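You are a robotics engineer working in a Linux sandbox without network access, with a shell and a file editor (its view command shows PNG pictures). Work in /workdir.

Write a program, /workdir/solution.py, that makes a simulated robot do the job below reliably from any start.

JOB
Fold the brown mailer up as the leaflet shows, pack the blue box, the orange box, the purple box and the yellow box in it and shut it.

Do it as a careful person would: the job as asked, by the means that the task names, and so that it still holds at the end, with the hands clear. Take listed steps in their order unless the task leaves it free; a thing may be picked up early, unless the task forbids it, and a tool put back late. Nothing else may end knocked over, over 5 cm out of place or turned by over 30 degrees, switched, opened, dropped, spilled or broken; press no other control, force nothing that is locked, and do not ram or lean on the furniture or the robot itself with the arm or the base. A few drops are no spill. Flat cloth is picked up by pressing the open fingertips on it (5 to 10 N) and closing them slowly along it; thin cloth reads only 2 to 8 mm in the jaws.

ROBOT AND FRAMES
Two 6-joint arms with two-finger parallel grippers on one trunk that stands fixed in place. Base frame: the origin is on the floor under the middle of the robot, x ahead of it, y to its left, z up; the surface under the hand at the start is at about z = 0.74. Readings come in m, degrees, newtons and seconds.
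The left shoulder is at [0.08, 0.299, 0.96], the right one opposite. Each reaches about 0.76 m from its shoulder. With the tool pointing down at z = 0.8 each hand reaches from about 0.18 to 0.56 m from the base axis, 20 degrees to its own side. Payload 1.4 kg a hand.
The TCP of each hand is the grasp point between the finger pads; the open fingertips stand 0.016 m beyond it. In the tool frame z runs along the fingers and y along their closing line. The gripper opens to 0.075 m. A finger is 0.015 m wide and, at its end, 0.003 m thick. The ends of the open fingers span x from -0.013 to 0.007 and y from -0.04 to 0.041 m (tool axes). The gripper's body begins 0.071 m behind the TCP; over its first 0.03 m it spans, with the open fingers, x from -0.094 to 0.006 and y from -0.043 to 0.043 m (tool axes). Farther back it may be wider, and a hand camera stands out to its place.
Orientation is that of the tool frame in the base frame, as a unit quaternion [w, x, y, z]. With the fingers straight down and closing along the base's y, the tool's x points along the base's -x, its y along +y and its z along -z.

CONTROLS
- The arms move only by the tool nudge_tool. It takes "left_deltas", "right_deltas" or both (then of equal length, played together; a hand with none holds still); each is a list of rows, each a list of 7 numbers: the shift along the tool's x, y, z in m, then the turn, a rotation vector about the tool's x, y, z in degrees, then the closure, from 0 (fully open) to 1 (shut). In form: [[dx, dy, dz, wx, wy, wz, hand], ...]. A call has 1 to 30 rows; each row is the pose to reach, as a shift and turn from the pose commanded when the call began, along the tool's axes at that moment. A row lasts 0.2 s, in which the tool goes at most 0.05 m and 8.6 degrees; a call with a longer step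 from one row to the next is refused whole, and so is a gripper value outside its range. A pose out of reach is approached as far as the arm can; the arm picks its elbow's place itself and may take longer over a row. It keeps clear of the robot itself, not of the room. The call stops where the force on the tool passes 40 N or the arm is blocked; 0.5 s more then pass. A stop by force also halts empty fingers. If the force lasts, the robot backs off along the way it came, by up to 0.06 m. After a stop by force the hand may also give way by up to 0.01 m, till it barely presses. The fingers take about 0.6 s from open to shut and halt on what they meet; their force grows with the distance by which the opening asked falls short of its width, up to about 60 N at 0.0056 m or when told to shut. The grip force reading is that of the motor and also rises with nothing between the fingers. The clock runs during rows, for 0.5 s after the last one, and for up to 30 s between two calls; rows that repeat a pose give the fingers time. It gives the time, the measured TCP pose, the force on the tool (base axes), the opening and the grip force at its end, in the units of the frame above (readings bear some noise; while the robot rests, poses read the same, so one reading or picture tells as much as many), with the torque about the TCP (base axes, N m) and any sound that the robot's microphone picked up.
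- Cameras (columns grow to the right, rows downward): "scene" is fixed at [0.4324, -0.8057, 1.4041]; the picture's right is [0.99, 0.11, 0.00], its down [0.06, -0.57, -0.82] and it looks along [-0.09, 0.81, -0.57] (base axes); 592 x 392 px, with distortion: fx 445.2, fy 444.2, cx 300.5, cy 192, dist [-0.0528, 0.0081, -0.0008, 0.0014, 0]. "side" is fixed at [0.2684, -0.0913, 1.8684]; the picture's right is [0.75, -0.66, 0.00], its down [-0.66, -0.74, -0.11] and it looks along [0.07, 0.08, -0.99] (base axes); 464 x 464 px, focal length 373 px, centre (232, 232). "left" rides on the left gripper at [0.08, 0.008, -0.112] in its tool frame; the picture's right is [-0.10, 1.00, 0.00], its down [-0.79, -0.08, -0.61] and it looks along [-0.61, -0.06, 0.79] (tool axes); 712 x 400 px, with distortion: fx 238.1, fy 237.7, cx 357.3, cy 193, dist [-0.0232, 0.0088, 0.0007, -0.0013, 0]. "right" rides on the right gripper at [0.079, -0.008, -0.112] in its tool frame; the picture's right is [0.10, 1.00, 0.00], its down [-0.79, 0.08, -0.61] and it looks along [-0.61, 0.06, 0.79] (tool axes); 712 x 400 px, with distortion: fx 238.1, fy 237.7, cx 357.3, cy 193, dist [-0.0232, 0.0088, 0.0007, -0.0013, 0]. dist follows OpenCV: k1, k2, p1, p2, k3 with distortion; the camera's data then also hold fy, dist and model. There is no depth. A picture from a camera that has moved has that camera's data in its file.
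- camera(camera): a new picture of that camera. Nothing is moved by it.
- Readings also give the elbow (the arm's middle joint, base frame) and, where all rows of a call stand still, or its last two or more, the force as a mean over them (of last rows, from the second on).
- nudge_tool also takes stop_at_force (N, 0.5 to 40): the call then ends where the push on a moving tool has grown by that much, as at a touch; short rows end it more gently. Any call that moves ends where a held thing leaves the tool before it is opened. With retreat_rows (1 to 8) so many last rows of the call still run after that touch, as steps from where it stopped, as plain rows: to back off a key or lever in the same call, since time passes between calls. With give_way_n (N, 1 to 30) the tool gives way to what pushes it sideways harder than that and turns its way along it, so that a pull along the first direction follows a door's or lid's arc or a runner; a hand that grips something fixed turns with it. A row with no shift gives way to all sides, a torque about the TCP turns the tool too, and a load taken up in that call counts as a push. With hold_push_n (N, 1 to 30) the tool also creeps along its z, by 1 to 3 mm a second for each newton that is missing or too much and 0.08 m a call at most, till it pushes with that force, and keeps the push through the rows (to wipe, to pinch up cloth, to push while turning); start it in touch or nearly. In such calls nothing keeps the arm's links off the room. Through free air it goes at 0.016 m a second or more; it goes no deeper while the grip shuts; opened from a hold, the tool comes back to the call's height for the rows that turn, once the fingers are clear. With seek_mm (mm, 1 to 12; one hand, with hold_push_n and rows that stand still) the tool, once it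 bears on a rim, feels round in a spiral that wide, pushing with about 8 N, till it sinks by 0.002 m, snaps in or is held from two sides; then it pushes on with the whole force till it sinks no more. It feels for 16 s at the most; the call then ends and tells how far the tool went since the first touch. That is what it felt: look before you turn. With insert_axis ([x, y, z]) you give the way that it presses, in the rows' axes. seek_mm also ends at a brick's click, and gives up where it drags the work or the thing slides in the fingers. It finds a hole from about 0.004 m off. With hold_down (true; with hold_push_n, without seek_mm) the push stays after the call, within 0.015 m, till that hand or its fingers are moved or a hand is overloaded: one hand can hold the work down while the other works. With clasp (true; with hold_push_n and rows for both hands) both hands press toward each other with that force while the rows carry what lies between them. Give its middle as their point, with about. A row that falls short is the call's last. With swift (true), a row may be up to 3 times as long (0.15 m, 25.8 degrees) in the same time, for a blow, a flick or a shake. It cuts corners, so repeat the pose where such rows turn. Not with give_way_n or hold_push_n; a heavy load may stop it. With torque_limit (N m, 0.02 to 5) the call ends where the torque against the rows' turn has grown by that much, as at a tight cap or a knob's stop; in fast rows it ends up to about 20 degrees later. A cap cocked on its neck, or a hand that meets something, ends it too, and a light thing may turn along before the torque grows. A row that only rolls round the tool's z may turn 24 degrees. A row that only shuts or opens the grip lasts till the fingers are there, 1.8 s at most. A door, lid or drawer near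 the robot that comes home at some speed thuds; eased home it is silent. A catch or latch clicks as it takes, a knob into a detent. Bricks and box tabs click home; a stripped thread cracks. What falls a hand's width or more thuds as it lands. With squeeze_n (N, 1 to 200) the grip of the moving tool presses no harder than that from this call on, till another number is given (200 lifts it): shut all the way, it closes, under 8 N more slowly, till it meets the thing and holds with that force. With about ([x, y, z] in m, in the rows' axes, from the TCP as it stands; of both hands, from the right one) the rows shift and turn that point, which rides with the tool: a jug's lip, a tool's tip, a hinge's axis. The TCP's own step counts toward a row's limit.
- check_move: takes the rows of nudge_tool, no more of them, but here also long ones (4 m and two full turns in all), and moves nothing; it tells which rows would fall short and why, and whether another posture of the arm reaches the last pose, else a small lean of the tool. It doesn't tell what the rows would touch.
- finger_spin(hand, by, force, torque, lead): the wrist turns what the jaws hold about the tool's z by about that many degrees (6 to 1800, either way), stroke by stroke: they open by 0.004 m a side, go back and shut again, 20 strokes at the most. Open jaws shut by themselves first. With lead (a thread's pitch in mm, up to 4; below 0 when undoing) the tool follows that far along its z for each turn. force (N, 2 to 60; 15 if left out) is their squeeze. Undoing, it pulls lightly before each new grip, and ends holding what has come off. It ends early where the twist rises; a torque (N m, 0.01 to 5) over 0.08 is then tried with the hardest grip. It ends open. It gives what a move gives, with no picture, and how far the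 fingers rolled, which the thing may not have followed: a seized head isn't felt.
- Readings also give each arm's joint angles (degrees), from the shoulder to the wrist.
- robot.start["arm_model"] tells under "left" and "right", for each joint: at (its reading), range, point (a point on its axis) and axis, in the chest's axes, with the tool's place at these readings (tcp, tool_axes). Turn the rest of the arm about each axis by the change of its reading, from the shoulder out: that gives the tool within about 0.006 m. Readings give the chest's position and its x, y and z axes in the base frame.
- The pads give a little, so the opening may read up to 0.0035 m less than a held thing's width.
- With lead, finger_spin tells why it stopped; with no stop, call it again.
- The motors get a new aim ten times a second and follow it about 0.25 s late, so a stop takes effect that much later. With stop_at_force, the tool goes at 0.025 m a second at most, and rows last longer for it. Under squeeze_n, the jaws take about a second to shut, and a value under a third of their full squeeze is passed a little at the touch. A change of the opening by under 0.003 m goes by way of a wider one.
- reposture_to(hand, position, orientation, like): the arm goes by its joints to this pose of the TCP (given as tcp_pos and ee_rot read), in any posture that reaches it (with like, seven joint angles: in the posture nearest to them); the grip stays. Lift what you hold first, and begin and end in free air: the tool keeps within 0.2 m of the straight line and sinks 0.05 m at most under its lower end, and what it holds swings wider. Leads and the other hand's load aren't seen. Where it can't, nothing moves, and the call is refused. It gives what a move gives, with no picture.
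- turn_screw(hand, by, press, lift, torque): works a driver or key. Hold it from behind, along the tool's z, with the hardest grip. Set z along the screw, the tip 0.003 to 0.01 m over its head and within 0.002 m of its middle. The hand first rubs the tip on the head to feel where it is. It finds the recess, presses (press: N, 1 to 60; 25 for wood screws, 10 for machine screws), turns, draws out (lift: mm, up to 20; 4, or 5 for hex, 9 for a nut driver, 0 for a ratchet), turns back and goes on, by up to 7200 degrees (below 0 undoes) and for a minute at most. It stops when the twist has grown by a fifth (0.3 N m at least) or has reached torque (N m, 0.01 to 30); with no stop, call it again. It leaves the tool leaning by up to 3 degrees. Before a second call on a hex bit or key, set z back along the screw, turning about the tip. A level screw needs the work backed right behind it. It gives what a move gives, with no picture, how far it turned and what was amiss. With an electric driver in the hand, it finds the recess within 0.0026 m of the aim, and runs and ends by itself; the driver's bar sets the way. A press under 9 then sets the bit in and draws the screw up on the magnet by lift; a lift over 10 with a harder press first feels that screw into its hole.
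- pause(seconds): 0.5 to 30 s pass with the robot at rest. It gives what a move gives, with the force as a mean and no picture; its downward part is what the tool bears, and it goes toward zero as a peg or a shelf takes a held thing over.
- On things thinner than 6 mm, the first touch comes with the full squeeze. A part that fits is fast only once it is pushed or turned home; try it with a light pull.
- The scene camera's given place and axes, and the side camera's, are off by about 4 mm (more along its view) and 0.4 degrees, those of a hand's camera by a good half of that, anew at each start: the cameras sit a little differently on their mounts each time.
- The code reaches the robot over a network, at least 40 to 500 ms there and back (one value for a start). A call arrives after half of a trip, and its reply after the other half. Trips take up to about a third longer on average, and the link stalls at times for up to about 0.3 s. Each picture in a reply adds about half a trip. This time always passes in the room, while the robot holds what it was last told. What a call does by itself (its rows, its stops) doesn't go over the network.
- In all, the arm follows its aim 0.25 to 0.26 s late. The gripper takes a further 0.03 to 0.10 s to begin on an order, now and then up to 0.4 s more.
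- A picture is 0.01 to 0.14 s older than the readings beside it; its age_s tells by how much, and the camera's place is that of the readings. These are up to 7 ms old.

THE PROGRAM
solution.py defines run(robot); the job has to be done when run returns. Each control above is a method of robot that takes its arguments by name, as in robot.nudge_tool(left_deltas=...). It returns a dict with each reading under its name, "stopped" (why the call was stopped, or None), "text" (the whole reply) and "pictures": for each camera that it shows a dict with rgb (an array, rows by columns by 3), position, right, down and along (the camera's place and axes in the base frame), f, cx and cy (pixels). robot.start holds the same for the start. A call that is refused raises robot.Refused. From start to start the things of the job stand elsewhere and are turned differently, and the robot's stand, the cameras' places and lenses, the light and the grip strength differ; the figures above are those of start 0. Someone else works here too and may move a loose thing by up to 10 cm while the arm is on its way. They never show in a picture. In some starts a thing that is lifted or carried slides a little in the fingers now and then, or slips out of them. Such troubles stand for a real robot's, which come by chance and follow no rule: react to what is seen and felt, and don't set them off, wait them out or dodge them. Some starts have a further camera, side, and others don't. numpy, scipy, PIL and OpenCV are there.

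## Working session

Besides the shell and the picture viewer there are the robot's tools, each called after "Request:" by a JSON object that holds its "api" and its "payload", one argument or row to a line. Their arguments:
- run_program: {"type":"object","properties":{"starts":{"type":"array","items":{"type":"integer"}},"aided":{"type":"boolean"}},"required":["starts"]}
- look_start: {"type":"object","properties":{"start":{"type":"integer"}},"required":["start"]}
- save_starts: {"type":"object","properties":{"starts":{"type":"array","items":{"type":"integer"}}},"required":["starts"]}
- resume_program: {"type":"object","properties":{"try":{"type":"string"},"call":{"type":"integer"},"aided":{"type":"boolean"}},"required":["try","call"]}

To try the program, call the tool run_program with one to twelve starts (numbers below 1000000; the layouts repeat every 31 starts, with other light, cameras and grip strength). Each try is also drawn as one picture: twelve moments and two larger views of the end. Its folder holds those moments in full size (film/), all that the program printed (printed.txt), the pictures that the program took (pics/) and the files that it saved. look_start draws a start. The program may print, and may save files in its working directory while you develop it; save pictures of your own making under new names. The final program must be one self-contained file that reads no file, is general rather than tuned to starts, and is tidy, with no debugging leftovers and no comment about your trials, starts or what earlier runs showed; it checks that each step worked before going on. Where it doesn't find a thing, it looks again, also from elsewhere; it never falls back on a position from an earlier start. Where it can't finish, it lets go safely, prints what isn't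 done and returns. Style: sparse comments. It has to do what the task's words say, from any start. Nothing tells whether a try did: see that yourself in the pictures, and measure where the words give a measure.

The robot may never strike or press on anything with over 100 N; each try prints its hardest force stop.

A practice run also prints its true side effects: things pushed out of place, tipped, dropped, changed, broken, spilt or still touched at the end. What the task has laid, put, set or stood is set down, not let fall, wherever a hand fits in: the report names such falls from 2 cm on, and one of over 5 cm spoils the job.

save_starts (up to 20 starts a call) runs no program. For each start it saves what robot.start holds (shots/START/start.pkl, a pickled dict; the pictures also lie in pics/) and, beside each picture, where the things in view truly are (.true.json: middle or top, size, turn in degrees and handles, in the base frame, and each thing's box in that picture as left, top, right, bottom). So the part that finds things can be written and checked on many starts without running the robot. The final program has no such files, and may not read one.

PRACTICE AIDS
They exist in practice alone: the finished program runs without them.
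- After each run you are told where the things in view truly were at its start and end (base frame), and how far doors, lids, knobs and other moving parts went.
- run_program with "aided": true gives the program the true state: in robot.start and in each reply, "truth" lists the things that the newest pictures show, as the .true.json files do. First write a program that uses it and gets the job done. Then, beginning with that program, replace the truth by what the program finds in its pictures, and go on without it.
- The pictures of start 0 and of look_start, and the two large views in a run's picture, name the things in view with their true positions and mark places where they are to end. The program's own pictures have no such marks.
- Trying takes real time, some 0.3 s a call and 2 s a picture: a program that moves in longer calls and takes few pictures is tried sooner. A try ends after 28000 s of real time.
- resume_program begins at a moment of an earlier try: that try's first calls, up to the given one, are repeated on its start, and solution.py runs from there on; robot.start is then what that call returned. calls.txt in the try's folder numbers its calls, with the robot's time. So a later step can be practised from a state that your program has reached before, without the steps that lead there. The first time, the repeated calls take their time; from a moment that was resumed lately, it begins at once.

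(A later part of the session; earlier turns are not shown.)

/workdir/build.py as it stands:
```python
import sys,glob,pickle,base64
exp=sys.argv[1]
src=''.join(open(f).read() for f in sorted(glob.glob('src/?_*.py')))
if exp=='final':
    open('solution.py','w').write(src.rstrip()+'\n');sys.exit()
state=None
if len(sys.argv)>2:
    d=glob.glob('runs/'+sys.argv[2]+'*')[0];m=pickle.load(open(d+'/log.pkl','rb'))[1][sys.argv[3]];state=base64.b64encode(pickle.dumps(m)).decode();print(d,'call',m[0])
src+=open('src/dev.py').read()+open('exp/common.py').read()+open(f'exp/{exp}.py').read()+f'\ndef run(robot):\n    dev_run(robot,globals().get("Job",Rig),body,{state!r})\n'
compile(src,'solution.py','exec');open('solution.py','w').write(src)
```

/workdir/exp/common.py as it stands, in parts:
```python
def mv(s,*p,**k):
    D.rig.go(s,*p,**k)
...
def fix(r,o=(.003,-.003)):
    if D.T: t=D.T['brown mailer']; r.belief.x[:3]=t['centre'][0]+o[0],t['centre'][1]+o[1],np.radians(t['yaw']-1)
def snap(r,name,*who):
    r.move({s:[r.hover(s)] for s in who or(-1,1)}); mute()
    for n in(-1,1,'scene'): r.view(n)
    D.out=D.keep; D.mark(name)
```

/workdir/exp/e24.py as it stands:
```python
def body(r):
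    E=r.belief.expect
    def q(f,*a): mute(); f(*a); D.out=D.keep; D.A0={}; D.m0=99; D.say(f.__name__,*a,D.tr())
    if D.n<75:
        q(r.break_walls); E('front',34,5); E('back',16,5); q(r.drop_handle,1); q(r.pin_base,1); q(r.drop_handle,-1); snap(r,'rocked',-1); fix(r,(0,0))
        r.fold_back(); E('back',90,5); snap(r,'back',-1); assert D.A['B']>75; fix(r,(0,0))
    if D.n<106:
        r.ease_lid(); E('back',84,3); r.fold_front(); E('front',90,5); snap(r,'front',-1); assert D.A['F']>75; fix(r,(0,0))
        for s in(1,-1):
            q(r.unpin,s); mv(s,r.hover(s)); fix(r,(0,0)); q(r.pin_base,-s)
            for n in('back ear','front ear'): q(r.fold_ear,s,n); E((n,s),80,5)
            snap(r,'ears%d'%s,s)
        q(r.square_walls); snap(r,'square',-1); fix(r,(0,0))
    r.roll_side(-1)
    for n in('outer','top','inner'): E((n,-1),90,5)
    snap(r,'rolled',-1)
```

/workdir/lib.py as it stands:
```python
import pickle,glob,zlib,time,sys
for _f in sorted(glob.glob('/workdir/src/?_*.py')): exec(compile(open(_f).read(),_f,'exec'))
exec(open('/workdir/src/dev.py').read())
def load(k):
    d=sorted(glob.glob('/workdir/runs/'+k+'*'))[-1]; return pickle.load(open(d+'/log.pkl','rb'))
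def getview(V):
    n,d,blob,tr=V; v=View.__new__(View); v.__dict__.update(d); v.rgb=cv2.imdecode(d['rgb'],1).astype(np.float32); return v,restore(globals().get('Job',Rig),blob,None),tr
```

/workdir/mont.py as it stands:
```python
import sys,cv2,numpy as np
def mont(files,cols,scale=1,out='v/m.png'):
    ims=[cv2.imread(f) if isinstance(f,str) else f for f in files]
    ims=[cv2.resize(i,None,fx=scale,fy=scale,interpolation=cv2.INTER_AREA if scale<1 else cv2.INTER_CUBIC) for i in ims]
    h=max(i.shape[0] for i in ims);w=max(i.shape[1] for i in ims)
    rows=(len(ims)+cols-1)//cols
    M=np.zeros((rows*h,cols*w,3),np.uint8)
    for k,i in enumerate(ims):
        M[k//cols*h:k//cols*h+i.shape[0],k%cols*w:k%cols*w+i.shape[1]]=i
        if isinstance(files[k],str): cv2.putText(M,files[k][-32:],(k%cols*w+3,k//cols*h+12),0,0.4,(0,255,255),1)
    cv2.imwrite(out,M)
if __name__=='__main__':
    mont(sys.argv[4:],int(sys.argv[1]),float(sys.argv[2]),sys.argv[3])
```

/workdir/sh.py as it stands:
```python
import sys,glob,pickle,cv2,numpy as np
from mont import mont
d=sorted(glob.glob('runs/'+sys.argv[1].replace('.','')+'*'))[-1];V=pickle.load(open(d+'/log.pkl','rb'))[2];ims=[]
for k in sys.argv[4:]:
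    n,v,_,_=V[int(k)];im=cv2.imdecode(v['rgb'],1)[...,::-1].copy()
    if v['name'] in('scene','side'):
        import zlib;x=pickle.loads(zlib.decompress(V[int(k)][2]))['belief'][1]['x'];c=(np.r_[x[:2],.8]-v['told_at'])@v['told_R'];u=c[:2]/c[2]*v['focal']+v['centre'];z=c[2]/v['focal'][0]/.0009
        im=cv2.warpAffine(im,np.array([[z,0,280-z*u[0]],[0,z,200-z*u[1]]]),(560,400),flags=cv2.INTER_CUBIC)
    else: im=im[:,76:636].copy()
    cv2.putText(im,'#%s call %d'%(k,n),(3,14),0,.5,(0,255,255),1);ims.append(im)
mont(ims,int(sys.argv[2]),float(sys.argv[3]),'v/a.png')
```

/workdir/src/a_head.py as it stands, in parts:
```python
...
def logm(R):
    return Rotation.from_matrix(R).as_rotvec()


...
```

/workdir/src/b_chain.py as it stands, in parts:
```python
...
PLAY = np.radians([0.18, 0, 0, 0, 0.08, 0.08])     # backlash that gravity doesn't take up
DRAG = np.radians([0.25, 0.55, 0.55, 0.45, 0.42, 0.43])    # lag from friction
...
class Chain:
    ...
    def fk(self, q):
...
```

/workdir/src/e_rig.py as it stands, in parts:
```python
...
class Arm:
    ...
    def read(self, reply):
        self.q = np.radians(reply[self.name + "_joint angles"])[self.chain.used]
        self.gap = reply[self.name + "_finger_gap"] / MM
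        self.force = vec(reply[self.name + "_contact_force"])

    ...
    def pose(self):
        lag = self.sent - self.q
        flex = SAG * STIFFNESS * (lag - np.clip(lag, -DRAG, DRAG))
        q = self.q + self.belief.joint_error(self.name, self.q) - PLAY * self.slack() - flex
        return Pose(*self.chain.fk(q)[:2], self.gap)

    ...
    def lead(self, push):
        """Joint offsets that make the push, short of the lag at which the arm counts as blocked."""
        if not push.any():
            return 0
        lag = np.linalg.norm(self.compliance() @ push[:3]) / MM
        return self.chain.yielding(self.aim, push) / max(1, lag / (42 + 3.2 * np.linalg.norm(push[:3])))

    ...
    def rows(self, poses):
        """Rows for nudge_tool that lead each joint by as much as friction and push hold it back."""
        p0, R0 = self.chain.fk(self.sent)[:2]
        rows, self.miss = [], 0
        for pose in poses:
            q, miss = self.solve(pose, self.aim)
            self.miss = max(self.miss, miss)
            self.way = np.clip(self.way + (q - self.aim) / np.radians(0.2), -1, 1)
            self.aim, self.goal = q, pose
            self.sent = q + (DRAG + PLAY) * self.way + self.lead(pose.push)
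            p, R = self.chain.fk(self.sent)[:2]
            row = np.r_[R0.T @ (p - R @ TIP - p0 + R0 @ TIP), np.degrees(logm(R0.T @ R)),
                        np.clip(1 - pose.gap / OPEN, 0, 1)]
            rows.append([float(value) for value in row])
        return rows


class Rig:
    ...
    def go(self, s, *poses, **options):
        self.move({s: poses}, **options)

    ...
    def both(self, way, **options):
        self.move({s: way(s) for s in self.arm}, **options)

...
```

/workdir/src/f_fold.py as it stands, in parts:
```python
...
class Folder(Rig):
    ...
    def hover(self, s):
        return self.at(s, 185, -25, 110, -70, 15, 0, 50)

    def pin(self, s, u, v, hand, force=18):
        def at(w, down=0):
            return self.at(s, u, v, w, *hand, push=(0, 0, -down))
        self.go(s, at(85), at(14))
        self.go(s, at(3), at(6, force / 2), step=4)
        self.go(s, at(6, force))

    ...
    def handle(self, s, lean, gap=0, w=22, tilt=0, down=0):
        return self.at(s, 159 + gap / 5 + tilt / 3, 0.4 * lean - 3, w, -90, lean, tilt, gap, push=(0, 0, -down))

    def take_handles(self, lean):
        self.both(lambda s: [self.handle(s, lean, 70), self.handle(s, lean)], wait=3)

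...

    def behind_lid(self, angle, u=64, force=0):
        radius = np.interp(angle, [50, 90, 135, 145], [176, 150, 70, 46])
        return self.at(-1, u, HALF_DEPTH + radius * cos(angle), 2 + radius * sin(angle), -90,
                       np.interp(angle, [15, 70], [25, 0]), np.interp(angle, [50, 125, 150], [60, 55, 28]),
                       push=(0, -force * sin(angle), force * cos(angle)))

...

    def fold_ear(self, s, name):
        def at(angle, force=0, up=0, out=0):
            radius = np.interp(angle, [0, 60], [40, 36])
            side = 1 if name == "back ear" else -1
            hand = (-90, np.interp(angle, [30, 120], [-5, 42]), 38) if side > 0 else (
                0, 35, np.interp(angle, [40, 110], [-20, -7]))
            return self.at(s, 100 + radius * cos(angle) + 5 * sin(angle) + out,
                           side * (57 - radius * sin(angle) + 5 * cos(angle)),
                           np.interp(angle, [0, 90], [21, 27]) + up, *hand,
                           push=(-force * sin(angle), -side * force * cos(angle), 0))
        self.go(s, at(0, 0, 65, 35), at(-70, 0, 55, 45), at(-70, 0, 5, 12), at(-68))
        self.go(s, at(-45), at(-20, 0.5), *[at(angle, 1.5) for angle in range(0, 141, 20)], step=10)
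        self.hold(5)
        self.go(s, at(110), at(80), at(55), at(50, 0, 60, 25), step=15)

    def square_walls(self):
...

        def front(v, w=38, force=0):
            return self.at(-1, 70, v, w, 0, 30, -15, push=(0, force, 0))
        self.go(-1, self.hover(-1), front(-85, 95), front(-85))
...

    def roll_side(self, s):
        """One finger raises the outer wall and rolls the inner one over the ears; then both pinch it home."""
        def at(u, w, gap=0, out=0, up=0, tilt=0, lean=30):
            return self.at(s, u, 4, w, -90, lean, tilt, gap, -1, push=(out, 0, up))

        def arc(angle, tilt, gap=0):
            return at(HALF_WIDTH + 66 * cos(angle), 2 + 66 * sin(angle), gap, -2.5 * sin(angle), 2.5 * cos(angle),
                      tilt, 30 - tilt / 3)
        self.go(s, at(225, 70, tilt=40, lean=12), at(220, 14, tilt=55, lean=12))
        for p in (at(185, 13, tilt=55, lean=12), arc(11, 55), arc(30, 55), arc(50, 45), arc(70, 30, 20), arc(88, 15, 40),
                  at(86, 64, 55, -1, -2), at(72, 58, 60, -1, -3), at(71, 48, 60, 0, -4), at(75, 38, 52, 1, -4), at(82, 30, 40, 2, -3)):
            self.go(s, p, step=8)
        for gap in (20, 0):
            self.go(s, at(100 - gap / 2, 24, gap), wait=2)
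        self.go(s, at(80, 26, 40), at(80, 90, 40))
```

```bash
cd /workdir && ./lg 0 170
```

```text
106 L(-185 -26 107.7)e(0 -1 -2)F(3 3 0)g50 M(4 -4 2 y1) B82 BL80 F33 li8 lt54 rbe-44 ri8 rt50
107 R(140 -20 84.5)e(1 0 -1)F(1 0 -2)g0 
108 R(48 22 12.7)e(-2 -1 -1)F(-1 1 2)g0 
109 R(46 21 5.4)e(-4 -2 -1)F(-2 4 6)g0 
110 R(46 21 5.5)e(-4 -2 0)F(-2 4 9)g0 
111 L(-31 -129 14.3)e(-1 0 0)F(-3 -2 2)g0 
112 L(-32 -25 28.3)e(-2 1 -1)F(0 -6 3)g0 M(0 6 1 y-5) B85 BL84 F134
113 L(-31 -24 19.8)e(-1 -6 5)F(-3 -11 27)g0 F148 lfe-31 rfe-31
115 L(-60 -111 86.0)e(0 -1 1)F(2 3 -1)g0 F96 lfe-43 rfe-43
116 L(-185 -27 109.2)e(0 -2 -1)F(0 -4 -1)g50 
== mark front 119 real 76
unpin 1 M(0 0 1 y1) B85 BL84 F96 lfe-43 li8 rbe-44 rfe-43
121 R(187 -27 108.8)e(2 -2 -1)F(1 -3 -2)g50 lt53 ri8 rt50
pin_base -1 M(0 0 1 y1) B85 BL84 F96 lbe-44 lfe-43 lt53 rfe-43 ri8
fold_ear 1 back ear M(0 0 1 y1) B83 BL82 F96 lbe-44 lfe-43 rbe81 ri8 rt50
fold_ear 1 front ear M(0 0 1 y1) B83 F96 lbe-44 lfe-43 rbe81 rfe5 ri8 rt50
133 R(186 -26 108.7)e(1 -1 -1)F(1 -4 0)g50 BL82 lt53
== mark ears1 136 real 163
unpin -1 M(0 0 1 y1) B83 BL82 F96 lfe-43 rfe5 ri8 rt50
138 L(-185 -28 107.8)e(0 -3 -2)F(0 -1 -2)g50 li8 lt53
pin_base 1 M(0 0 1 y1) B83 BL82 F96 lfe-43 li8 lt53 rbe81 rfe5
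fold_ear -1 back ear M(-1 -1 1 y2) B82 BL81 F96 lbe79 li8 lt51 rbe81 rfe5
fold_ear -1 front ear M(0 0 1 y1) B82 F96 lbe79 lfe5 li8 lt51 rbe81 rfe4
150 L(-185 -27 110.1)e(0 -2 0)F(-1 -5 -1)g50 BL81 rt50
== mark ears-1 153 real 219
square_walls M(0 0 1 y1) B92 BL94 F96 lbe79 lfe5 rbe81 rfe4 rt50
159 L(-185 -25 109.9)e(0 0 0)F(-1 -4 -1)g50 li8 lt51
== mark square 162 real 246
163 L(-219 5 18.2)e(1 1 4)F(1 -4 3)g0 
164 L(-183 1 10.2)e(2 -3 -3)F(-2 4 -3)g0 
165 L(-167 5 19.7)e(1 1 5)F(-1 2 -2)g0 lo2 lt59
166 L(-159 3 36.9)e(1 -1 2)F(-2 2 -2)g0 F90 li12 lt79
167 L(-154 3 45.3)e(-8 -1 -7)F(-6 4 -4)g0 lt84
168 L(-150 9 55.7)e(-24 5 -8)F(-8 2 -2)g20 M(3 1 1 y0) li15
169 L(-148 10 57.1)e(-43 6 -11)F(-10 2 -1)g39 M(5 2 1 y0) BL92 li17 lt81
170 L(-149 10 59.0)e(-63 6 -5)F(-12 0 2)g54 li20 lt79
171 L(-148 10 60.1)e(-76 6 2)F(-14 0 9)g58 F87 lfe7
172 L(-148 9 60.2)e(-77 5 12)F(-12 -2 15)g58 F85 li22
173 L(-149 10 58.1)e(-74 6 20)F(-10 -3 19)g50 lo-0
174 L(-149 10 57.9)e(-67 6 28)F(-8 -5 20)g39 lfe9 li24
175 L(-150 11 55.3)e(-60 7 31)F(-10 -6 20)g19 F82
176 L(-111 7 30.2)e(-11 3 6)F(-1 -1 2)g0 B90 BL91 lbe90 lfe3 li20 lo3 lt133
177 L(-84 3 89.2)e(-4 -1 -1)F(0 -1 -2)g40 lbe79 li10 lo1
178 L(-185 -23 108.7)e(0 2 -1)F(-2 -4 0)g50 lt69
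== mark rolled 181 real 277
== mark end 181 real 277
```

```bash
cd /workdir && grep -E "^(12[5-9]|13[0-2]|14[6-9]) " runs/053_start16/full.txt | cut -c1-150; python3 sh.py 053 3 0.6 9 10 11 12 13 14
```

```text
125 R(109 98 23.3)e(-1 2 2)F(0 1 2)g0 B83 BL82 rbe-44 rt50
126 R(75 35 30.4)e(0 5 3)F(3 -2 2)g0 rbe139
128 R(151 31 81.5)e(-1 -2 -3)F(-1 -4 -1)g0 rbe81
129 R(112 -97 19.5)e(1 -1 -1)F(3 -2 2)g0 lt53 rfe-43
130 R(115 -51 15.9)e(39 -20 -11)F(14 1 11)g0 F99 rfe23
132 R(151 -32 84.6)e(-2 0 0)F(-1 -2 -2)g0 F96 rfe5
146 L(-111 -97 21.8)e(0 -1 1)F(-3 -2 2)g0 lfe-43
147 L(-109 -56 16.8)e(-34 -26 -10)F(-9 2 3)g0 F100 lfe25 lo-2
149 L(-152 -33 84.6)e(0 -1 0)F(1 0 -2)g0 F96 lfe5 lo-0
```

View /workdir/v/a.png

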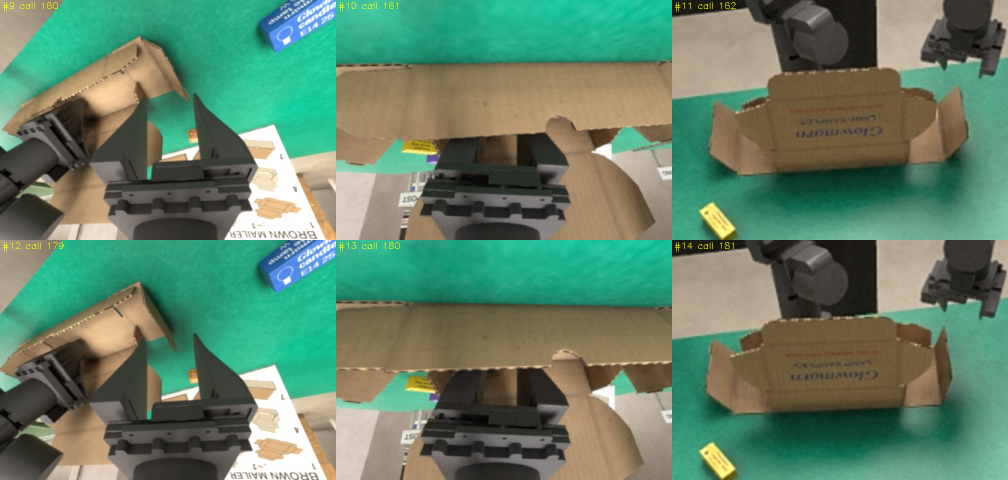

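```bash
cd /workdir && python3 - <<'E'
p='src/f_fold.py';s=open(p).read()
s=s.replace('''    def fold_ear(self''','''    def nudge_front(self, start, end, force):
        def at(v, w=38, push=0):
            return self.at(-1, 70, v, w, 0, 30, -8, push=(0, push, 0))
        self.go(-1, at(start, 90), at(start))
        self.go(-1, at(end, push=force), at(start), step=8)
        self.go(-1, at(start, 90))

    def fold_ear(self''')
i=s.index("\n        def front(v, w=38");j=s.index("\n    def roll_side")
s=s[:i]+"        self.go(-1, self.hover(-1))\n        self.nudge_front(-88, -60, 3)\n"+s[j:]
open(p,'w').write(s)
p='exp/e24.py';s=open(p).read()
s=s.replace("        for s in(1,-1):","    if D.n<120:\n        q(r.nudge_front,-30,-62,-3)\n        for s in(1,-1):").replace("        q(r.square_walls)","        assert D.A['lfe']>60\n        q(r.square_walls)")
open(p,'w').write(s)
E
python3 dry.py e24 .387 -0.039 -90 | grep -A30 "mark front" | grep '^[0-9]';  python3 build.py e24 053 front
```

```text
43 pin:17 LEAD0.88
45 fold_ear:144 Rh:rw 8
46 fold_ear:146 Rh:rw 8
57 fold_ear:144 Lh:lw 9
58 fold_ear:146 Lh:lw 8
67 nudge_front:130 arms 32
85 calls
runs/053_start16 call 119
```

Request:
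{"api": "resume_program", "payload": {
  "try": "053_start16",
  "call": 119,
  "aided": true
}}

```text
start 16: the program ran to its end; ended at 372 s after 26 calls; force stops 0; side effects: sm box is still touched; picture: runs/054_start16/film.png
truly, at the start (base frame, m): brown mailer middle [0.4, -0.049, 0.741], turned -89.0 degrees; blue box middle [0.457, 0.328, 0.757], turned 102.0 degrees; brown mailer inside top [0.404, -0.049, 0.743], turned -89.0 degrees; orange box middle [0.673, 0.11, 0.754], turned -122.0 degrees; purple box middle [0.667, -0.241, 0.754], turned -167.0 degrees; yellow box middle [0.552, -0.227, 0.751], turned 33.0 degrees; brown mailer right front ear middle [0.32, -0.175, 0.741], turned to -0.0 degrees (shut 90.0, open 0.0); brown mailer right outer wall middle [0.402, -0.18, 0.741], turned to 0.0 degrees (shut 90.0, open 0.0); brown mailer right wall top middle [0.403, -0.211, 0.741], turned to 0.0 degrees (shut 90.0, open 0.0); brown mailer front wall middle [0.316, -0.05, 0.741], turned to -0.0 degrees (shut 90.0, open 0.0); brown mailer right inner wall middle [0.403, -0.241, 0.741], turned to 0.0 degrees (shut 90.0, open 0.0); brown mailer right back ear middle [0.485, -0.172, 0.741], turned to 0.0 degrees (shut 90.0, open 0.0); brown mailer back wall middle [0.484, -0.047, 0.741], turned to -0.0 degrees (shut 90.0, open 0.0); brown mailer left front ear middle [0.315, 0.074, 0.741], turned to -0.0 degrees (shut 90.0, open 0.0); brown mailer left outer wall middle [0.398, 0.082, 0.741], turned to -0.0 degrees (shut 90.0, open 0.0); brown mailer right lid wing middle [0.57, -0.158, 0.741], turned to 0.0 degrees (shut 90.0, open 0.0)
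truly, at the end (base frame, m): brown mailer middle [0.422, -0.035, 0.741], turned -95.0 degrees; blue box middle [0.457, 0.328, 0.757], turned 103.0 degrees; brown mailer inside top [0.426, -0.035, 0.743], turned -95.0 degrees; orange box middle [0.679, 0.102, 0.754], turned -107.0 degrees; purple box middle [0.667, -0.241, 0.754], turned -167.0 degrees; yellow box middle [0.552, -0.227, 0.751], turned 33.0 degrees; brown mailer front wall middle [0.368, -0.031, 0.769], turned to 94.4 degrees (shut 90.0, open 0.0); brown mailer back wall middle [0.482, -0.04, 0.769], turned to 82.5 degrees (shut 90.0, open 0.0); brown mailer right back ear middle [0.449, -0.142, 0.771], turned to 80.4 degrees (shut 90.0, open 0.0); brown mailer right front ear middle [0.363, -0.155, 0.767], turned to 11.6 degrees (shut 90.0, open 0.0); brown mailer left inner wall middle [0.436, 0.14, 0.771], turned to 8.4 degrees (shut 90.0, open 0.0); brown mailer right outer wall middle [0.412, -0.166, 0.741], turned to 0.0 degrees (shut 90.0, open 0.0); brown mailer left front ear middle [0.36, 0.088, 0.769], turned to -42.2 degrees (shut 90.0, open 0.0); brown mailer left wall top middle [0.435, 0.125, 0.745], turned to 53.1 degrees (shut 90.0, open 0.0); brown mailer lid middle [0.493, -0.041, 0.85], turned to -0.6 degrees (shut 90.0, open 0.0); brown mailer left lid wing middle [0.502, 0.071, 0.852], turned to 0.8 degrees (shut 90.0, open 0.0)
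truly, parts that move: brown mailer right front ear turns from 90 (shut) to 0 (open) degrees: -0 at the start, -76.6 to 44.5 on the way, 11.6 at the end; brown mailer right outer wall turns from 90 (shut) to 0 (open) degrees: 0 at the start, -0.1 to 0.2 on the way, 0 at the end; brown mailer right wall top turns from 90 (shut) to 0 (open) degrees: 0 at the start, 0 to 50.3 on the way, 50.3 at the end; brown mailer front wall turns from 90 (shut) to 0 (open) degrees: -0 at the start, -0 to 160.3 on the way, 94.4 at the end; brown mailer right inner wall turns from 90 (shut) to 0 (open) degrees: 0 at the start, 0 to 8 on the way, 8 at the end; brown mailer right back ear turns from 90 (shut) to 0 (open) degrees: 0 at the start, -49.3 to 138 on the way, 80.4 at the end; brown mailer back wall turns from 90 (shut) to 0 (open) degrees: -0 at the start, -0 to 85.2 on the way, 82.5 at the end; brown mailer left front ear turns from 90 (shut) to 0 (open) degrees: -0 at the start, -76.6 to 0.9 on the way, -42.2 at the end
```

```bash
cd /workdir && ./lg 0 170
```

```text
nudge_front -30 -62 -3 M(1 4 1 y-5) B85 BL84 F82 lfe-42 rbe-44 rfe-43 rt50
unpin 1 M(1 4 1 y-5) B85 BL84 F82 lfe-42 rbe-44
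124 R(184 -27 107.4)e(-1 -2 -3)F(-2 1 -2)g50 li8 rfe-43 ri8 rt50
pin_base -1 M(0 0 1 y1) B85 BL84 F82 lbe-44 lfe-42 lt53 ri8 rt50
fold_ear 1 back ear M(0 0 1 y1) B82 BL82 F82 lbe-44 lfe-42 rbe80 ri8 rt50
fold_ear 1 front ear M(-1 0 1 y1) B82 F94 lbe-44 lfe-42 rbe80 rfe12 ri8 rt50
136 R(185 -26 108.7)e(0 -1 -1)F(0 -3 0)g50 lt53
== mark ears1 139 real 60
unpin -1 M(-1 0 1 y1) B82 BL82 F94 lfe-42 rfe12 ri8 rt50
141 L(-186 -29 107.8)e(-1 -4 -2)F(0 -3 -2)g50 li8 lt53
pin_base 1 M(0 0 1 y1) B82 BL82 F94 lfe-42 li8 lt53 rbe80 rfe12
EXC Refused('row 9 steps farther than a row can; nothing moved') [('body', 920), ('q', 910), ('fold_ear', 765), ('go', 586), ('move', 568), ('call', 831), ('call', 67), (
== mark end 144 real 69
```

```bash
cd /workdir && grep -E "^(13[0-5]) " runs/054_start16/full.txt | cut -c1-150; sed -n 719,735p runs/037_start16/solution.py; grep -E "fe" runs/037_start16/full.txt runs/037_start16/dev.txt | cut -c18-170 | head -20;  python3 dry.py e24 .387 -0.039 -90 48 49 >/dev/null
```

```text
131 R(153 30 82.4)e(0 -2 -2)F(-1 -1 -3)g0 rbe80
132 R(112 -97 20.1)e(1 -1 -1)F(3 0 2)g0 lt53 rfe-43
133 R(123 -46 18.1)e(47 -16 -9)F(16 0 13)g0 F94 rfe44
135 R(154 -33 83.8)e(1 -1 -1)F(-1 0 -2)g0 rfe12
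    def fold_ear(self, s, name):
        def at(angle, force=0, up=0, out=0):
            radius = np.interp(angle, [0, 60], [40, 36])
            side = 1 if name == "back ear" else -1
            hand = (-90, np.interp(angle, [30, 120], [-5, 42]), 38) if side > 0 else (
                0, 35, np.interp(angle, [40, 110], [-20, -7]))
            return self.at(s, 100 + radius * cos(angle) + 5 * sin(angle) + out,
                           side * (57 - radius * sin(angle) + 5 * cos(angle)),
                           np.interp(angle, [0, 90], [21, 27]) + up, *hand,
                           push=(-force * sin(angle), -side * force * cos(angle), 0))
        self.go(s, at(0, 0, 65, 35), at(-70, 0, 55, 45), at(-70, 0, 5, 12), at(-68))
        self.go(s, at(-45), at(-20, 0.5), *[at(angle, 1.5) for angle in range(0, 141, 20)], step=10)
        self.hold(5)
        self.go(s, at(110), at(80), at(55), at(50, 0, 60, 25), step=15)

    def raise_outers(self):
        """Squeezes the two handles together, which lifts the outer walls."""
dev.txt:84 L(38 -26 34.5)e(3 1 5)F(-3 -9 8)g0 F137 lfe-2 rfe-2
dev.txt:85 L(39 -22 28.5)e(4 -3 13)F(-2 -14 16)g0 F146 lfe-22 rfe-22 the left forearm leant on something, up to 20 N
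dev.txt:100 L(-73 -34 28.0)e(3 -4 1)F(-1 3 0)g0 lfe139
dev.txt:102 L(-153 -32 84.7)e(0 0 0)F(1 2 -2)g0 F88 lfe81
dev.txt:116 R(74 -35 27.2)e(-2 -5 0)F(1 1 1)g0 F84 lo-1 lt-1 rfe152
dev.txt:118 R(152 -33 83.7)e(0 -1 -1)F(-1 -2 -2)g0 F82 rfe89
dev.txt:132 L(-68 0 60.4)e(4 -5 -4)F(-2 -2 4)g60 R(84 9 66.5)e(12 4 2)F(6 -1 6)g60 M(-15 -4 1 y2) B82 lbe90 lfe90 li82 lo90 lt14 rbe109 rfe107 ri68 ro92 
dev.txt:133 L(-97 -8 18.3)e(-15 -13 -12)F(1 -1 6)g42 R(84 3 32.1)e(2 -2 2)F(-2 -2 7)g40 M(11 -13 1 y-1) F84 lbe79 lfe78 li77 lo41 lt10 rbe89 rfe89 ri110 
dev.txt:140 L(-84 7 87.7)e(-4 2 -2)F(-2 -1 -1)g40 R(85 7 87.8)e(5 2 -2)F(-1 2 -2)g40 M(18 -11 22 y-1) tilt11 li52 lt10 rfe87 ri88 ro78 rt30
dev.txt:141 L(-184 -24 110.4)e(1 1 0)F(1 -2 0)g50 R(184 -25 109.5)e(-1 0 0)F(0 -1 -2)g50 M(5 -13 1 y-1) lfe80 lo46 ri73 ro51 rt26
```

View /workdir/v/a.png

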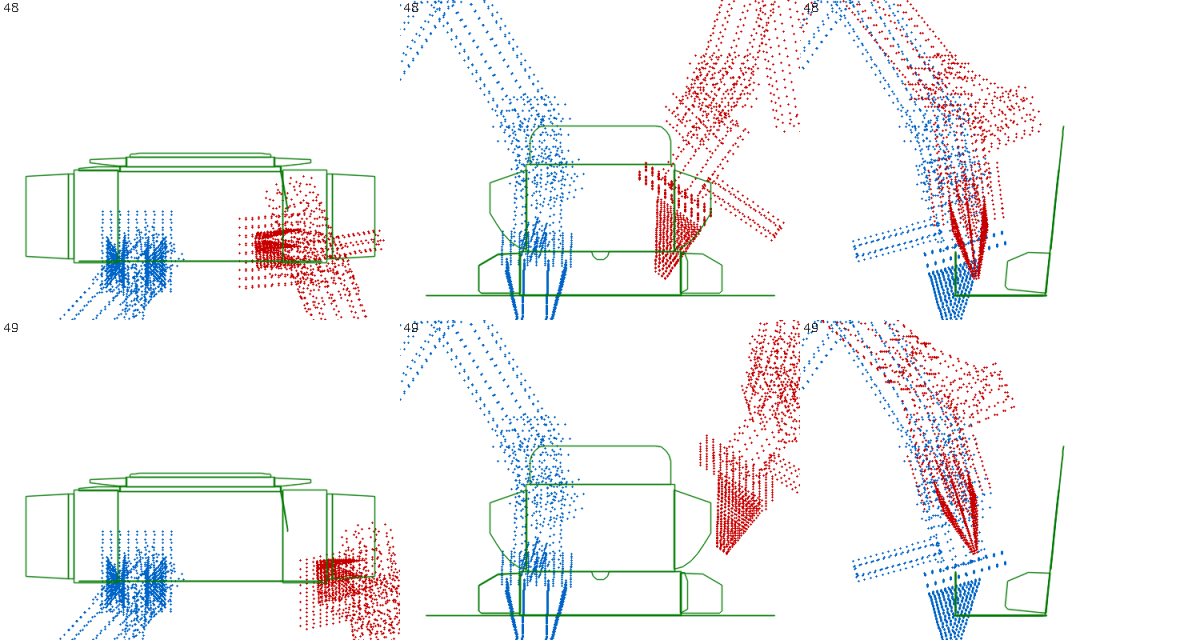

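```bash
cd /workdir && python3 - <<'E'
p='src/f_fold.py';s=open(p).read()
s=s.replace('''            radius = np.interp(angle, [0, 60], [40, 36])
            side = 1 if name == "back ear" else -1
''','''            side = 1 if name == "back ear" else -1
            radius = np.interp(angle, [-60, 0, 60], [40, 40, 36] if side > 0 else [60, 45, 37])
''')
s=s.replace("at(-70, 0, 55, 45), at(-70, 0, 5, 12), at(-68))","at(-70, 0, 55, 35), at(-70, 0, 5, 8), at(-65))")
open(p,'w').write(s)
p='src/e_rig.py';s=open(p).read()
s=s.replace('''        p0, R0 = self.chain.fk(self.sent)[:2]
        rows''','''        p0, R0 = p, R = self.chain.fk(self.sent)[:2]
        rows''')
s=s.replace('''            self.sent = q + (DRAG + PLAY) * self.way + self.lead(pose.push)
''','''            wanted = q + (DRAG + PLAY) * self.way + self.lead(pose.push)
            p1, R1 = self.chain.fk(wanted)[:2]
            length = max(np.linalg.norm(p1 - p) / 0.046, np.linalg.norm(logm(R.T @ R1)) / 0.145, 1)
            self.sent = self.sent + (wanted - self.sent) / length
''')
open(p,'w').write(s)
E
python3 dry.py e24 .387 -0.039 -90 | grep -A30 "mark front" | grep '^[0-9]';  python3 build.py e24 053 front
```

```text
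43 pin:17 LEAD0.88
45 fold_ear:144 Rh:rw 8
46 fold_ear:146 Rh:rw 8
57 fold_ear:144 Lh:lw 9
58 fold_ear:146 Lh:lw 8
67 nudge_front:130 arms 32
85 calls
runs/053_start16 call 119
```

Request:
{"api": "resume_program", "payload": {
  "try": "053_start16",
  "call": 119,
  "aided": true
}}

```text
start 16: the program ran to its end; ended at 415 s after 37 calls; force stops 0; side effects: sm box is still touched; picture: runs/055_start16/film.png
truly, at the start (base frame, m): brown mailer middle [0.4, -0.049, 0.741], turned -89.0 degrees; blue box middle [0.457, 0.328, 0.757], turned 102.0 degrees; brown mailer inside top [0.404, -0.049, 0.743], turned -89.0 degrees; orange box middle [0.673, 0.11, 0.754], turned -122.0 degrees; purple box middle [0.667, -0.241, 0.754], turned -167.0 degrees; yellow box middle [0.552, -0.227, 0.751], turned 33.0 degrees; brown mailer right front ear middle [0.32, -0.175, 0.741], turned to -0.0 degrees (shut 90.0, open 0.0); brown mailer right outer wall middle [0.402, -0.18, 0.741], turned to 0.0 degrees (shut 90.0, open 0.0); brown mailer right wall top middle [0.403, -0.211, 0.741], turned to 0.0 degrees (shut 90.0, open 0.0); brown mailer front wall middle [0.316, -0.05, 0.741], turned to -0.0 degrees (shut 90.0, open 0.0); brown mailer right inner wall middle [0.403, -0.241, 0.741], turned to 0.0 degrees (shut 90.0, open 0.0); brown mailer right back ear middle [0.485, -0.172, 0.741], turned to 0.0 degrees (shut 90.0, open 0.0); brown mailer back wall middle [0.484, -0.047, 0.741], turned to -0.0 degrees (shut 90.0, open 0.0); brown mailer left front ear middle [0.315, 0.074, 0.741], turned to -0.0 degrees (shut 90.0, open 0.0); brown mailer left outer wall middle [0.398, 0.082, 0.741], turned to -0.0 degrees (shut 90.0, open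 0.0); brown mailer right lid wing middle [0.57, -0.158, 0.741], turned to 0.0 degrees (shut 90.0, open 0.0)
truly, at the end (base frame, m): brown mailer middle [0.421, -0.037, 0.741], turned -95.0 degrees; blue box middle [0.457, 0.328, 0.757], turned 103.0 degrees; brown mailer inside top [0.425, -0.038, 0.743], turned -95.0 degrees; orange box middle [0.679, 0.102, 0.754], turned -107.0 degrees; purple box middle [0.667, -0.241, 0.754], turned -167.0 degrees; yellow box middle [0.552, -0.227, 0.751], turned 33.0 degrees; brown mailer front wall middle [0.365, -0.033, 0.769], turned to 89.7 degrees (shut 90.0, open 0.0); brown mailer back wall middle [0.478, -0.042, 0.769], turned to 90.0 degrees (shut 90.0, open 0.0); brown mailer right back ear middle [0.445, -0.144, 0.768], turned to 80.4 degrees (shut 90.0, open 0.0); brown mailer right front ear middle [0.362, -0.157, 0.768], turned to 16.1 degrees (shut 90.0, open 0.0); brown mailer right outer wall middle [0.411, -0.168, 0.742], turned to 0.1 degrees (shut 90.0, open 0.0); brown mailer left inner wall middle [0.436, 0.137, 0.771], turned to 8.4 degrees (shut 90.0, open 0.0); brown mailer left lid wing middle [0.486, 0.07, 0.853], turned to 0.3 degrees (shut 90.0, open 0.0); brown mailer lid middle [0.477, -0.042, 0.851], turned to 1.1 degrees (shut 90.0, open 0.0); brown mailer left wall top middle [0.434, 0.122, 0.744], turned to 53.8 degrees (shut 90.0, open 0.0); brown mailer left front ear middle [0.358, 0.087, 0.768], turned to -41.2 degrees (shut 90.0, open 0.0)
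truly, parts that move: brown mailer right front ear turns from 90 (shut) to 0 (open) degrees: -0 at the start, -43.4 to 49.3 on the way, 16.1 at the end; brown mailer right outer wall turns from 90 (shut) to 0 (open) degrees: 0 at the start, -0.1 to 0.2 on the way, 0.1 at the end; brown mailer right wall top turns from 90 (shut) to 0 (open) degrees: 0 at the start, 0 to 50.3 on the way, 50.3 at the end; brown mailer front wall turns from 90 (shut) to 0 (open) degrees: -0 at the start, -0 to 95.7 on the way, 89.7 at the end; brown mailer right inner wall turns from 90 (shut) to 0 (open) degrees: 0 at the start, 0 to 8 on the way, 8 at the end; brown mailer right back ear turns from 90 (shut) to 0 (open) degrees: 0 at the start, -44.5 to 138.2 on the way, 80.4 at the end; brown mailer back wall turns from 90 (shut) to 0 (open) degrees: -0 at the start, -0 to 92.4 on the way, 90 at the end; brown mailer left front ear turns from 90 (shut) to 0 (open) degrees: -0 at the start, -43.4 to -0 on the way, -41.2 at the end
```

```bash
cd /workdir && ./lg 0 170
```

```text
nudge_front -30 -62 -3 M(1 4 1 y-5) B85 BL84 F82 lfe-42 rbe-44 rfe-43 rt50
unpin 1 M(1 4 1 y-5) B85 BL84 F82 lfe-42 rbe-44
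124 R(184 -27 107.8)e(-1 -2 -2)F(1 -3 -1)g50 li8 rfe-43 ri8 rt50
pin_base -1 M(0 0 1 y1) B85 BL84 F82 lbe-44 lfe-42 lt53 ri8 rt50
fold_ear 1 back ear M(0 0 1 y1) B83 BL82 F82 lbe-44 lfe-42 rbe81 ri8 rt50
fold_ear 1 front ear M(-1 0 1 y1) B83 F94 lbe-44 lfe-42 rbe80 rfe16 ri8 rt50
136 R(185 -26 108.9)e(0 -1 -1)F(1 -3 -1)g50 lt53
== mark ears1 139 real 66
unpin -1 M(-1 0 1 y1) B83 BL82 F94 lfe-42 rfe16 ri8 rt50
141 L(-185 -30 106.9)e(0 -5 -3)F(0 0 -2)g50 li8 lt53
pin_base 1 M(0 0 1 y1) B83 BL82 F94 lfe-42 li8 lt53 rbe80 rfe16
fold_ear -1 back ear M(2 -1 1 y1) B90 BL91 F94 lbe61 li8 lt54 rbe80 rfe16
fold_ear -1 front ear M(2 -1 1 y1) B90 BL91 F90 lfe-41 li8 lt54 rbe80 rfe16
153 L(-185 -27 111.1)e(0 -2 1)F(-1 -4 -1)g50 
== mark ears-1 156 real 126
EXC AssertionError() [('body', 925)]
== mark end 156 real 126
```

```bash
cd /workdir && grep -E "^(13[2-5]|14[5-9]|15[0-2]) " runs/055_start16/full.txt | cut -c1-170; ./fm 0 0 900
```

```text
132 R(122 -115 19.8)e(1 -1 -1)F(3 0 2)g0 lt53 rfe-43
133 R(125 -44 18.3)e(50 -14 -9)F(16 -1 13)g0 F93 rfe48
135 R(155 -32 83.5)e(1 -1 -1)F(-2 0 -3)g0 rfe16
145 L(-110 99 32.9)e(3 4 12)F(0 1 1)g0 MISS28 lbe-44
146 L(-97 36 19.8)e(-21 6 -7)F(-7 -4 1)g0 MISS4 M(2 -1 2 y2) B92 BL93 lbe104 lw6
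148 L(-154 30 82.1)e(-2 -2 -2)F(1 -3 -1)g0 B90 BL91 lbe61 lw0
149 L(-122 -115 21.7)e(-1 -1 1)F(-2 -2 0)g0 lfe-42
150 L(-71 -38 25.0)e(4 -9 -2)F(0 0 0)g0 F90
152 L(-153 -32 83.9)e(0 -1 0)F(1 -2 -2)g0 
```

View /workdir/v/a.png

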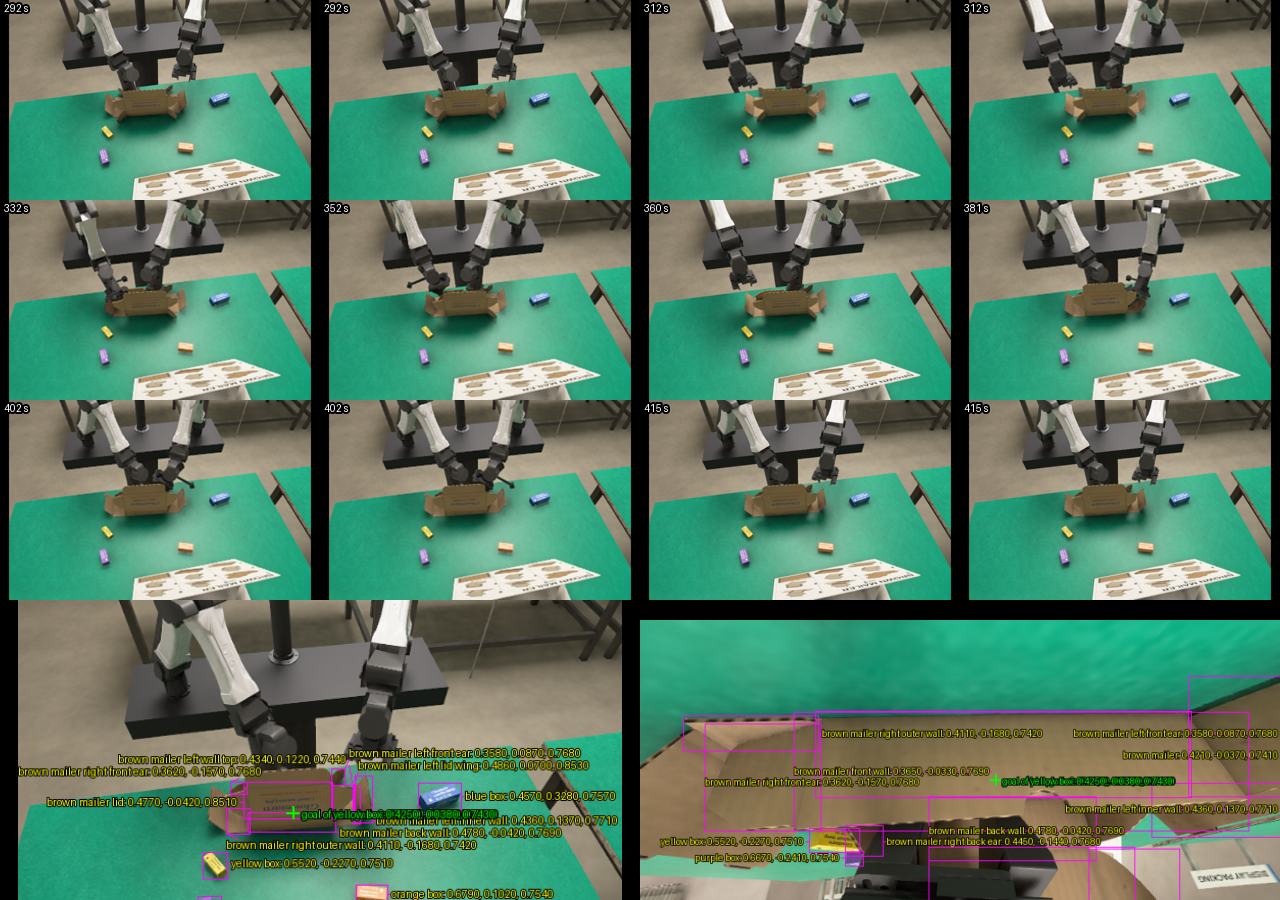

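```bash
cd /workdir && python3 - <<'E'
p='src/f_fold.py';s=open(p).read()
s=s.replace('''    def behind_lid(''','''    def brace(self, s, u=45):
        """Pins the floor and leans the fingers on the front wall, so that it can't tip inward."""
        self.pin(s, u, -24, (-90, 15, 8, 30), 16)
        self.go(s, self.at(s, u, -24, 6, -90, 28, 8, 30, push=(0, 0, -16)))

    def carry(self, x, y, yaw=-90):
        """Slides the mailer to a new place by its handles."""
        self.both(lambda s: [self.handle(s, 25, 70, 80)])
        self.take_handles(25)
        self.belief.x[:3] = x, y, np.radians(yaw)
        self.both(lambda s: [self.handle(s, 25, w=25), self.handle(s, 25)], step=8, swing=2)
        self.both(lambda s: [self.handle(s, 25, 70), self.handle(s, 25, 70, 80)])

    def behind_lid(''')
s=s.replace("0, 35, np.interp(angle, [40, 110], [-20, -7]))","0, 42, np.interp(angle, [-60, 0, 40, 110], [-18, -30, -25, -7]))")
s=s.replace("np.interp(angle, [0, 90], [21, 27]) + up","np.interp(angle, [0, 90], [17, 27]) + up")
s=s.replace("[60, 45, 37]","[56, 42, 37]")
s=s.replace("""        self.go(s, at(-45), at(-20, 0.5), *[at(angle, 1.5) for angle in range(0, 141, 20)], step=10)
""","""        for p in (at(-45), at(-20, 0.5), *[at(angle, 1.5) for angle in range(0, 141, 20)]): self.go(s, p, step=10)
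""")
open(p,'w').write(s)
p='exp/e24.py';s=open(p).read()
s=s.replace("        q(r.nudge_front,-30,-62,-3)\n","        q(r.unpin,1); q(r.carry,.395,-.02); snap(r,'moved'); fix(r,(0,0))\n    if D.n<135:\n").replace("q(r.pin_base,-s)","q(r.brace,-s)").replace("q(r.unpin,s); mv(s,r.hover(s)); fix","s<0 and q(r.unpin,s); mv(s,r.hover(s)); fix")
open(p,'w').write(s)
E
python3 dry.py e24 .387 -0.039 -90 | grep -A50 "mark front" | grep '^[0-9]'
```

```text
39 carry:97 Lh:lw 5 Rh:rw 5
46 brace:90 chest 19
53 fold_ear:157 Rh:rw 10
54 fold_ear:157 Rh:rw 8
55 fold_ear:157 Rh:rw 9
58 fold_ear:159 Rh:rw 8
72 unpin:21 chest 23
74 pin:15 Ra:T 11
75 pin:16 Ra:T 10
76 pin:17 Ra:T 10
77 brace:90 chest 17
84 fold_ear:157 Lh:lw 10
85 fold_ear:157 Lh:lw 8
86 fold_ear:157 Lh:lw 9
89 fold_ear:159 Lh:lw 8
107 nudge_front:143 arms 34
125 calls
```

```bash
cd /workdir && python3 - <<'E'
p='src/f_fold.py';s=open(p).read()
s=s.replace("def brace(self, s, u=45)","def brace(self, s, u=50)").replace("self.pin(s, u, -24, (-90, 15, 8, 30), 16)","self.pin(s, u, -23, (-60, 15, 4), 16)").replace("self.at(s, u, -24, 6, -90, 28, 8, 30, push","self.at(s, u, -23, 6, -60, 30, 4, push")
s=s.replace("self.handle(s, 25, 70, 80)])\n        self.take_handles(25)","self.handle(s, 30, 70, 80)])\n        self.take_handles(30)").replace("[self.handle(s, 25, w=25), self.handle(s, 25)]","[self.handle(s, 30, w=25), self.handle(s, 30)]").replace("[self.handle(s, 25, 70), self.handle(s, 25, 70, 80)]","[self.handle(s, 30, 70), self.handle(s, 30, 70, 80)]")
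open(p,'w').write(s)
E
python3 dry.py e24 .387 -0.039 -90 | grep -A50 "mark front" | grep '^[0-9]' | grep -v "fold_ear.*h:.w";python3 build.py e24 053 front
```

```text
43 pin:15 Lh:L 8
44 pin:16 Lh:L 7
45 pin:17 Lh:L 7
46 brace:90 LEAD0.92
74 pin:15 Rh:L 8 Ra:T 3
75 pin:16 Rh:L 7 Ra:T 2
76 pin:17 Rh:L 7 Ra:T 2
77 brace:90 chest 35
125 calls
runs/053_start16 call 119
```

Request:
{"api": "resume_program", "payload": {
  "try": "053_start16",
  "call": 119,
  "aided": true
}}

```text
start 16: the program ran to its end; ended at 494 s after 109 calls; force stops 0; side effects: sm box is still touched; sm box front is still touched; picture: runs/056_start16/film.png
truly, at the start (base frame, m): brown mailer middle [0.4, -0.049, 0.741], turned -89.0 degrees; blue box middle [0.457, 0.328, 0.757], turned 102.0 degrees; brown mailer inside top [0.404, -0.049, 0.743], turned -89.0 degrees; orange box middle [0.673, 0.11, 0.754], turned -122.0 degrees; purple box middle [0.667, -0.241, 0.754], turned -167.0 degrees; yellow box middle [0.552, -0.227, 0.751], turned 33.0 degrees; brown mailer right front ear middle [0.32, -0.175, 0.741], turned to -0.0 degrees (shut 90.0, open 0.0); brown mailer right outer wall middle [0.402, -0.18, 0.741], turned to 0.0 degrees (shut 90.0, open 0.0); brown mailer right wall top middle [0.403, -0.211, 0.741], turned to 0.0 degrees (shut 90.0, open 0.0); brown mailer front wall middle [0.316, -0.05, 0.741], turned to -0.0 degrees (shut 90.0, open 0.0); brown mailer right inner wall middle [0.403, -0.241, 0.741], turned to 0.0 degrees (shut 90.0, open 0.0); brown mailer right back ear middle [0.485, -0.172, 0.741], turned to 0.0 degrees (shut 90.0, open 0.0); brown mailer back wall middle [0.484, -0.047, 0.741], turned to -0.0 degrees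 (shut 90.0, open 0.0); brown mailer left front ear middle [0.315, 0.074, 0.741], turned to -0.0 degrees (shut 90.0, open 0.0); brown mailer left outer wall middle [0.398, 0.082, 0.741], turned to -0.0 degrees (shut 90.0, open 0.0); brown mailer right lid wing middle [0.57, -0.158, 0.741], turned to 0.0 degrees (shut 90.0, open 0.0)
truly, at the end (base frame, m): brown mailer middle [0.401, -0.024, 0.741], turned -94.0 degrees; blue box middle [0.456, 0.327, 0.757], turned 104.0 degrees; brown mailer inside top [0.405, -0.024, 0.743], turned -94.0 degrees; orange box middle [0.679, 0.102, 0.754], turned -107.0 degrees; purple box middle [0.667, -0.241, 0.754], turned -167.0 degrees; yellow box middle [0.552, -0.227, 0.751], turned 33.0 degrees; brown mailer right front ear middle [0.356, -0.122, 0.773], turned to 87.6 degrees (shut 90.0, open 0.0); brown mailer front wall middle [0.338, -0.02, 0.768], turned to 75.9 degrees (shut 90.0, open 0.0); brown mailer right outer wall middle [0.393, -0.155, 0.742], turned to 0.9 degrees (shut 90.0, open 0.0); brown mailer right back ear middle [0.43, -0.128, 0.771], turned to 84.5 degrees (shut 90.0, open 0.0); brown mailer left inner wall middle [0.412, 0.139, 0.776], turned to 0.6 degrees (shut 90.0, open 0.0); brown mailer back wall middle [0.462, -0.028, 0.769], turned to 81.7 degrees (shut 90.0, open 0.0); brown mailer right wall top middle [0.391, -0.184, 0.745], turned to 55.2 degrees (shut 90.0, open 0.0); brown mailer left lid wing middle [0.464, 0.077, 0.854], turned to 49.7 degrees (shut 90.0, open 0.0); brown mailer left front ear middle [0.369, 0.083, 0.773], turned to 78.8 degrees (shut 90.0, open 0.0); brown mailer left wall top middle [0.412, 0.134, 0.746], turned to 80.8 degrees (shut 90.0, open 0.0)
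truly, parts that move: brown mailer right front ear turns from 90 (shut) to 0 (open) degrees: -0 at the start, -43.4 to 150 on the way, 87.6 at the end; brown mailer right outer wall turns from 90 (shut) to 0 (open) degrees: 0 at the start, 0 to 2.4 on the way, 0.9 at the end; brown mailer right wall top turns from 90 (shut) to 0 (open) degrees: 0 at the start, 0 to 76.4 on the way, 55.2 at the end; brown mailer front wall turns from 90 (shut) to 0 (open) degrees: -0 at the start, -0 to 95.7 on the way, 75.9 at the end; brown mailer right inner wall turns from 90 (shut) to 0 (open) degrees: 0 at the start, 0 to 13.2 on the way, 9.4 at the end; brown mailer right back ear turns from 90 (shut) to 0 (open) degrees: 0 at the start, -44.5 to 145 on the way, 84.5 at the end; brown mailer back wall turns from 90 (shut) to 0 (open) degrees: -0 at the start, -0 to 92.4 on the way, 81.7 at the end; brown mailer left front ear turns from 90 (shut) to 0 (open) degrees: -0 at the start, -43.8 to 141.7 on the way, 78.8 at the end
```

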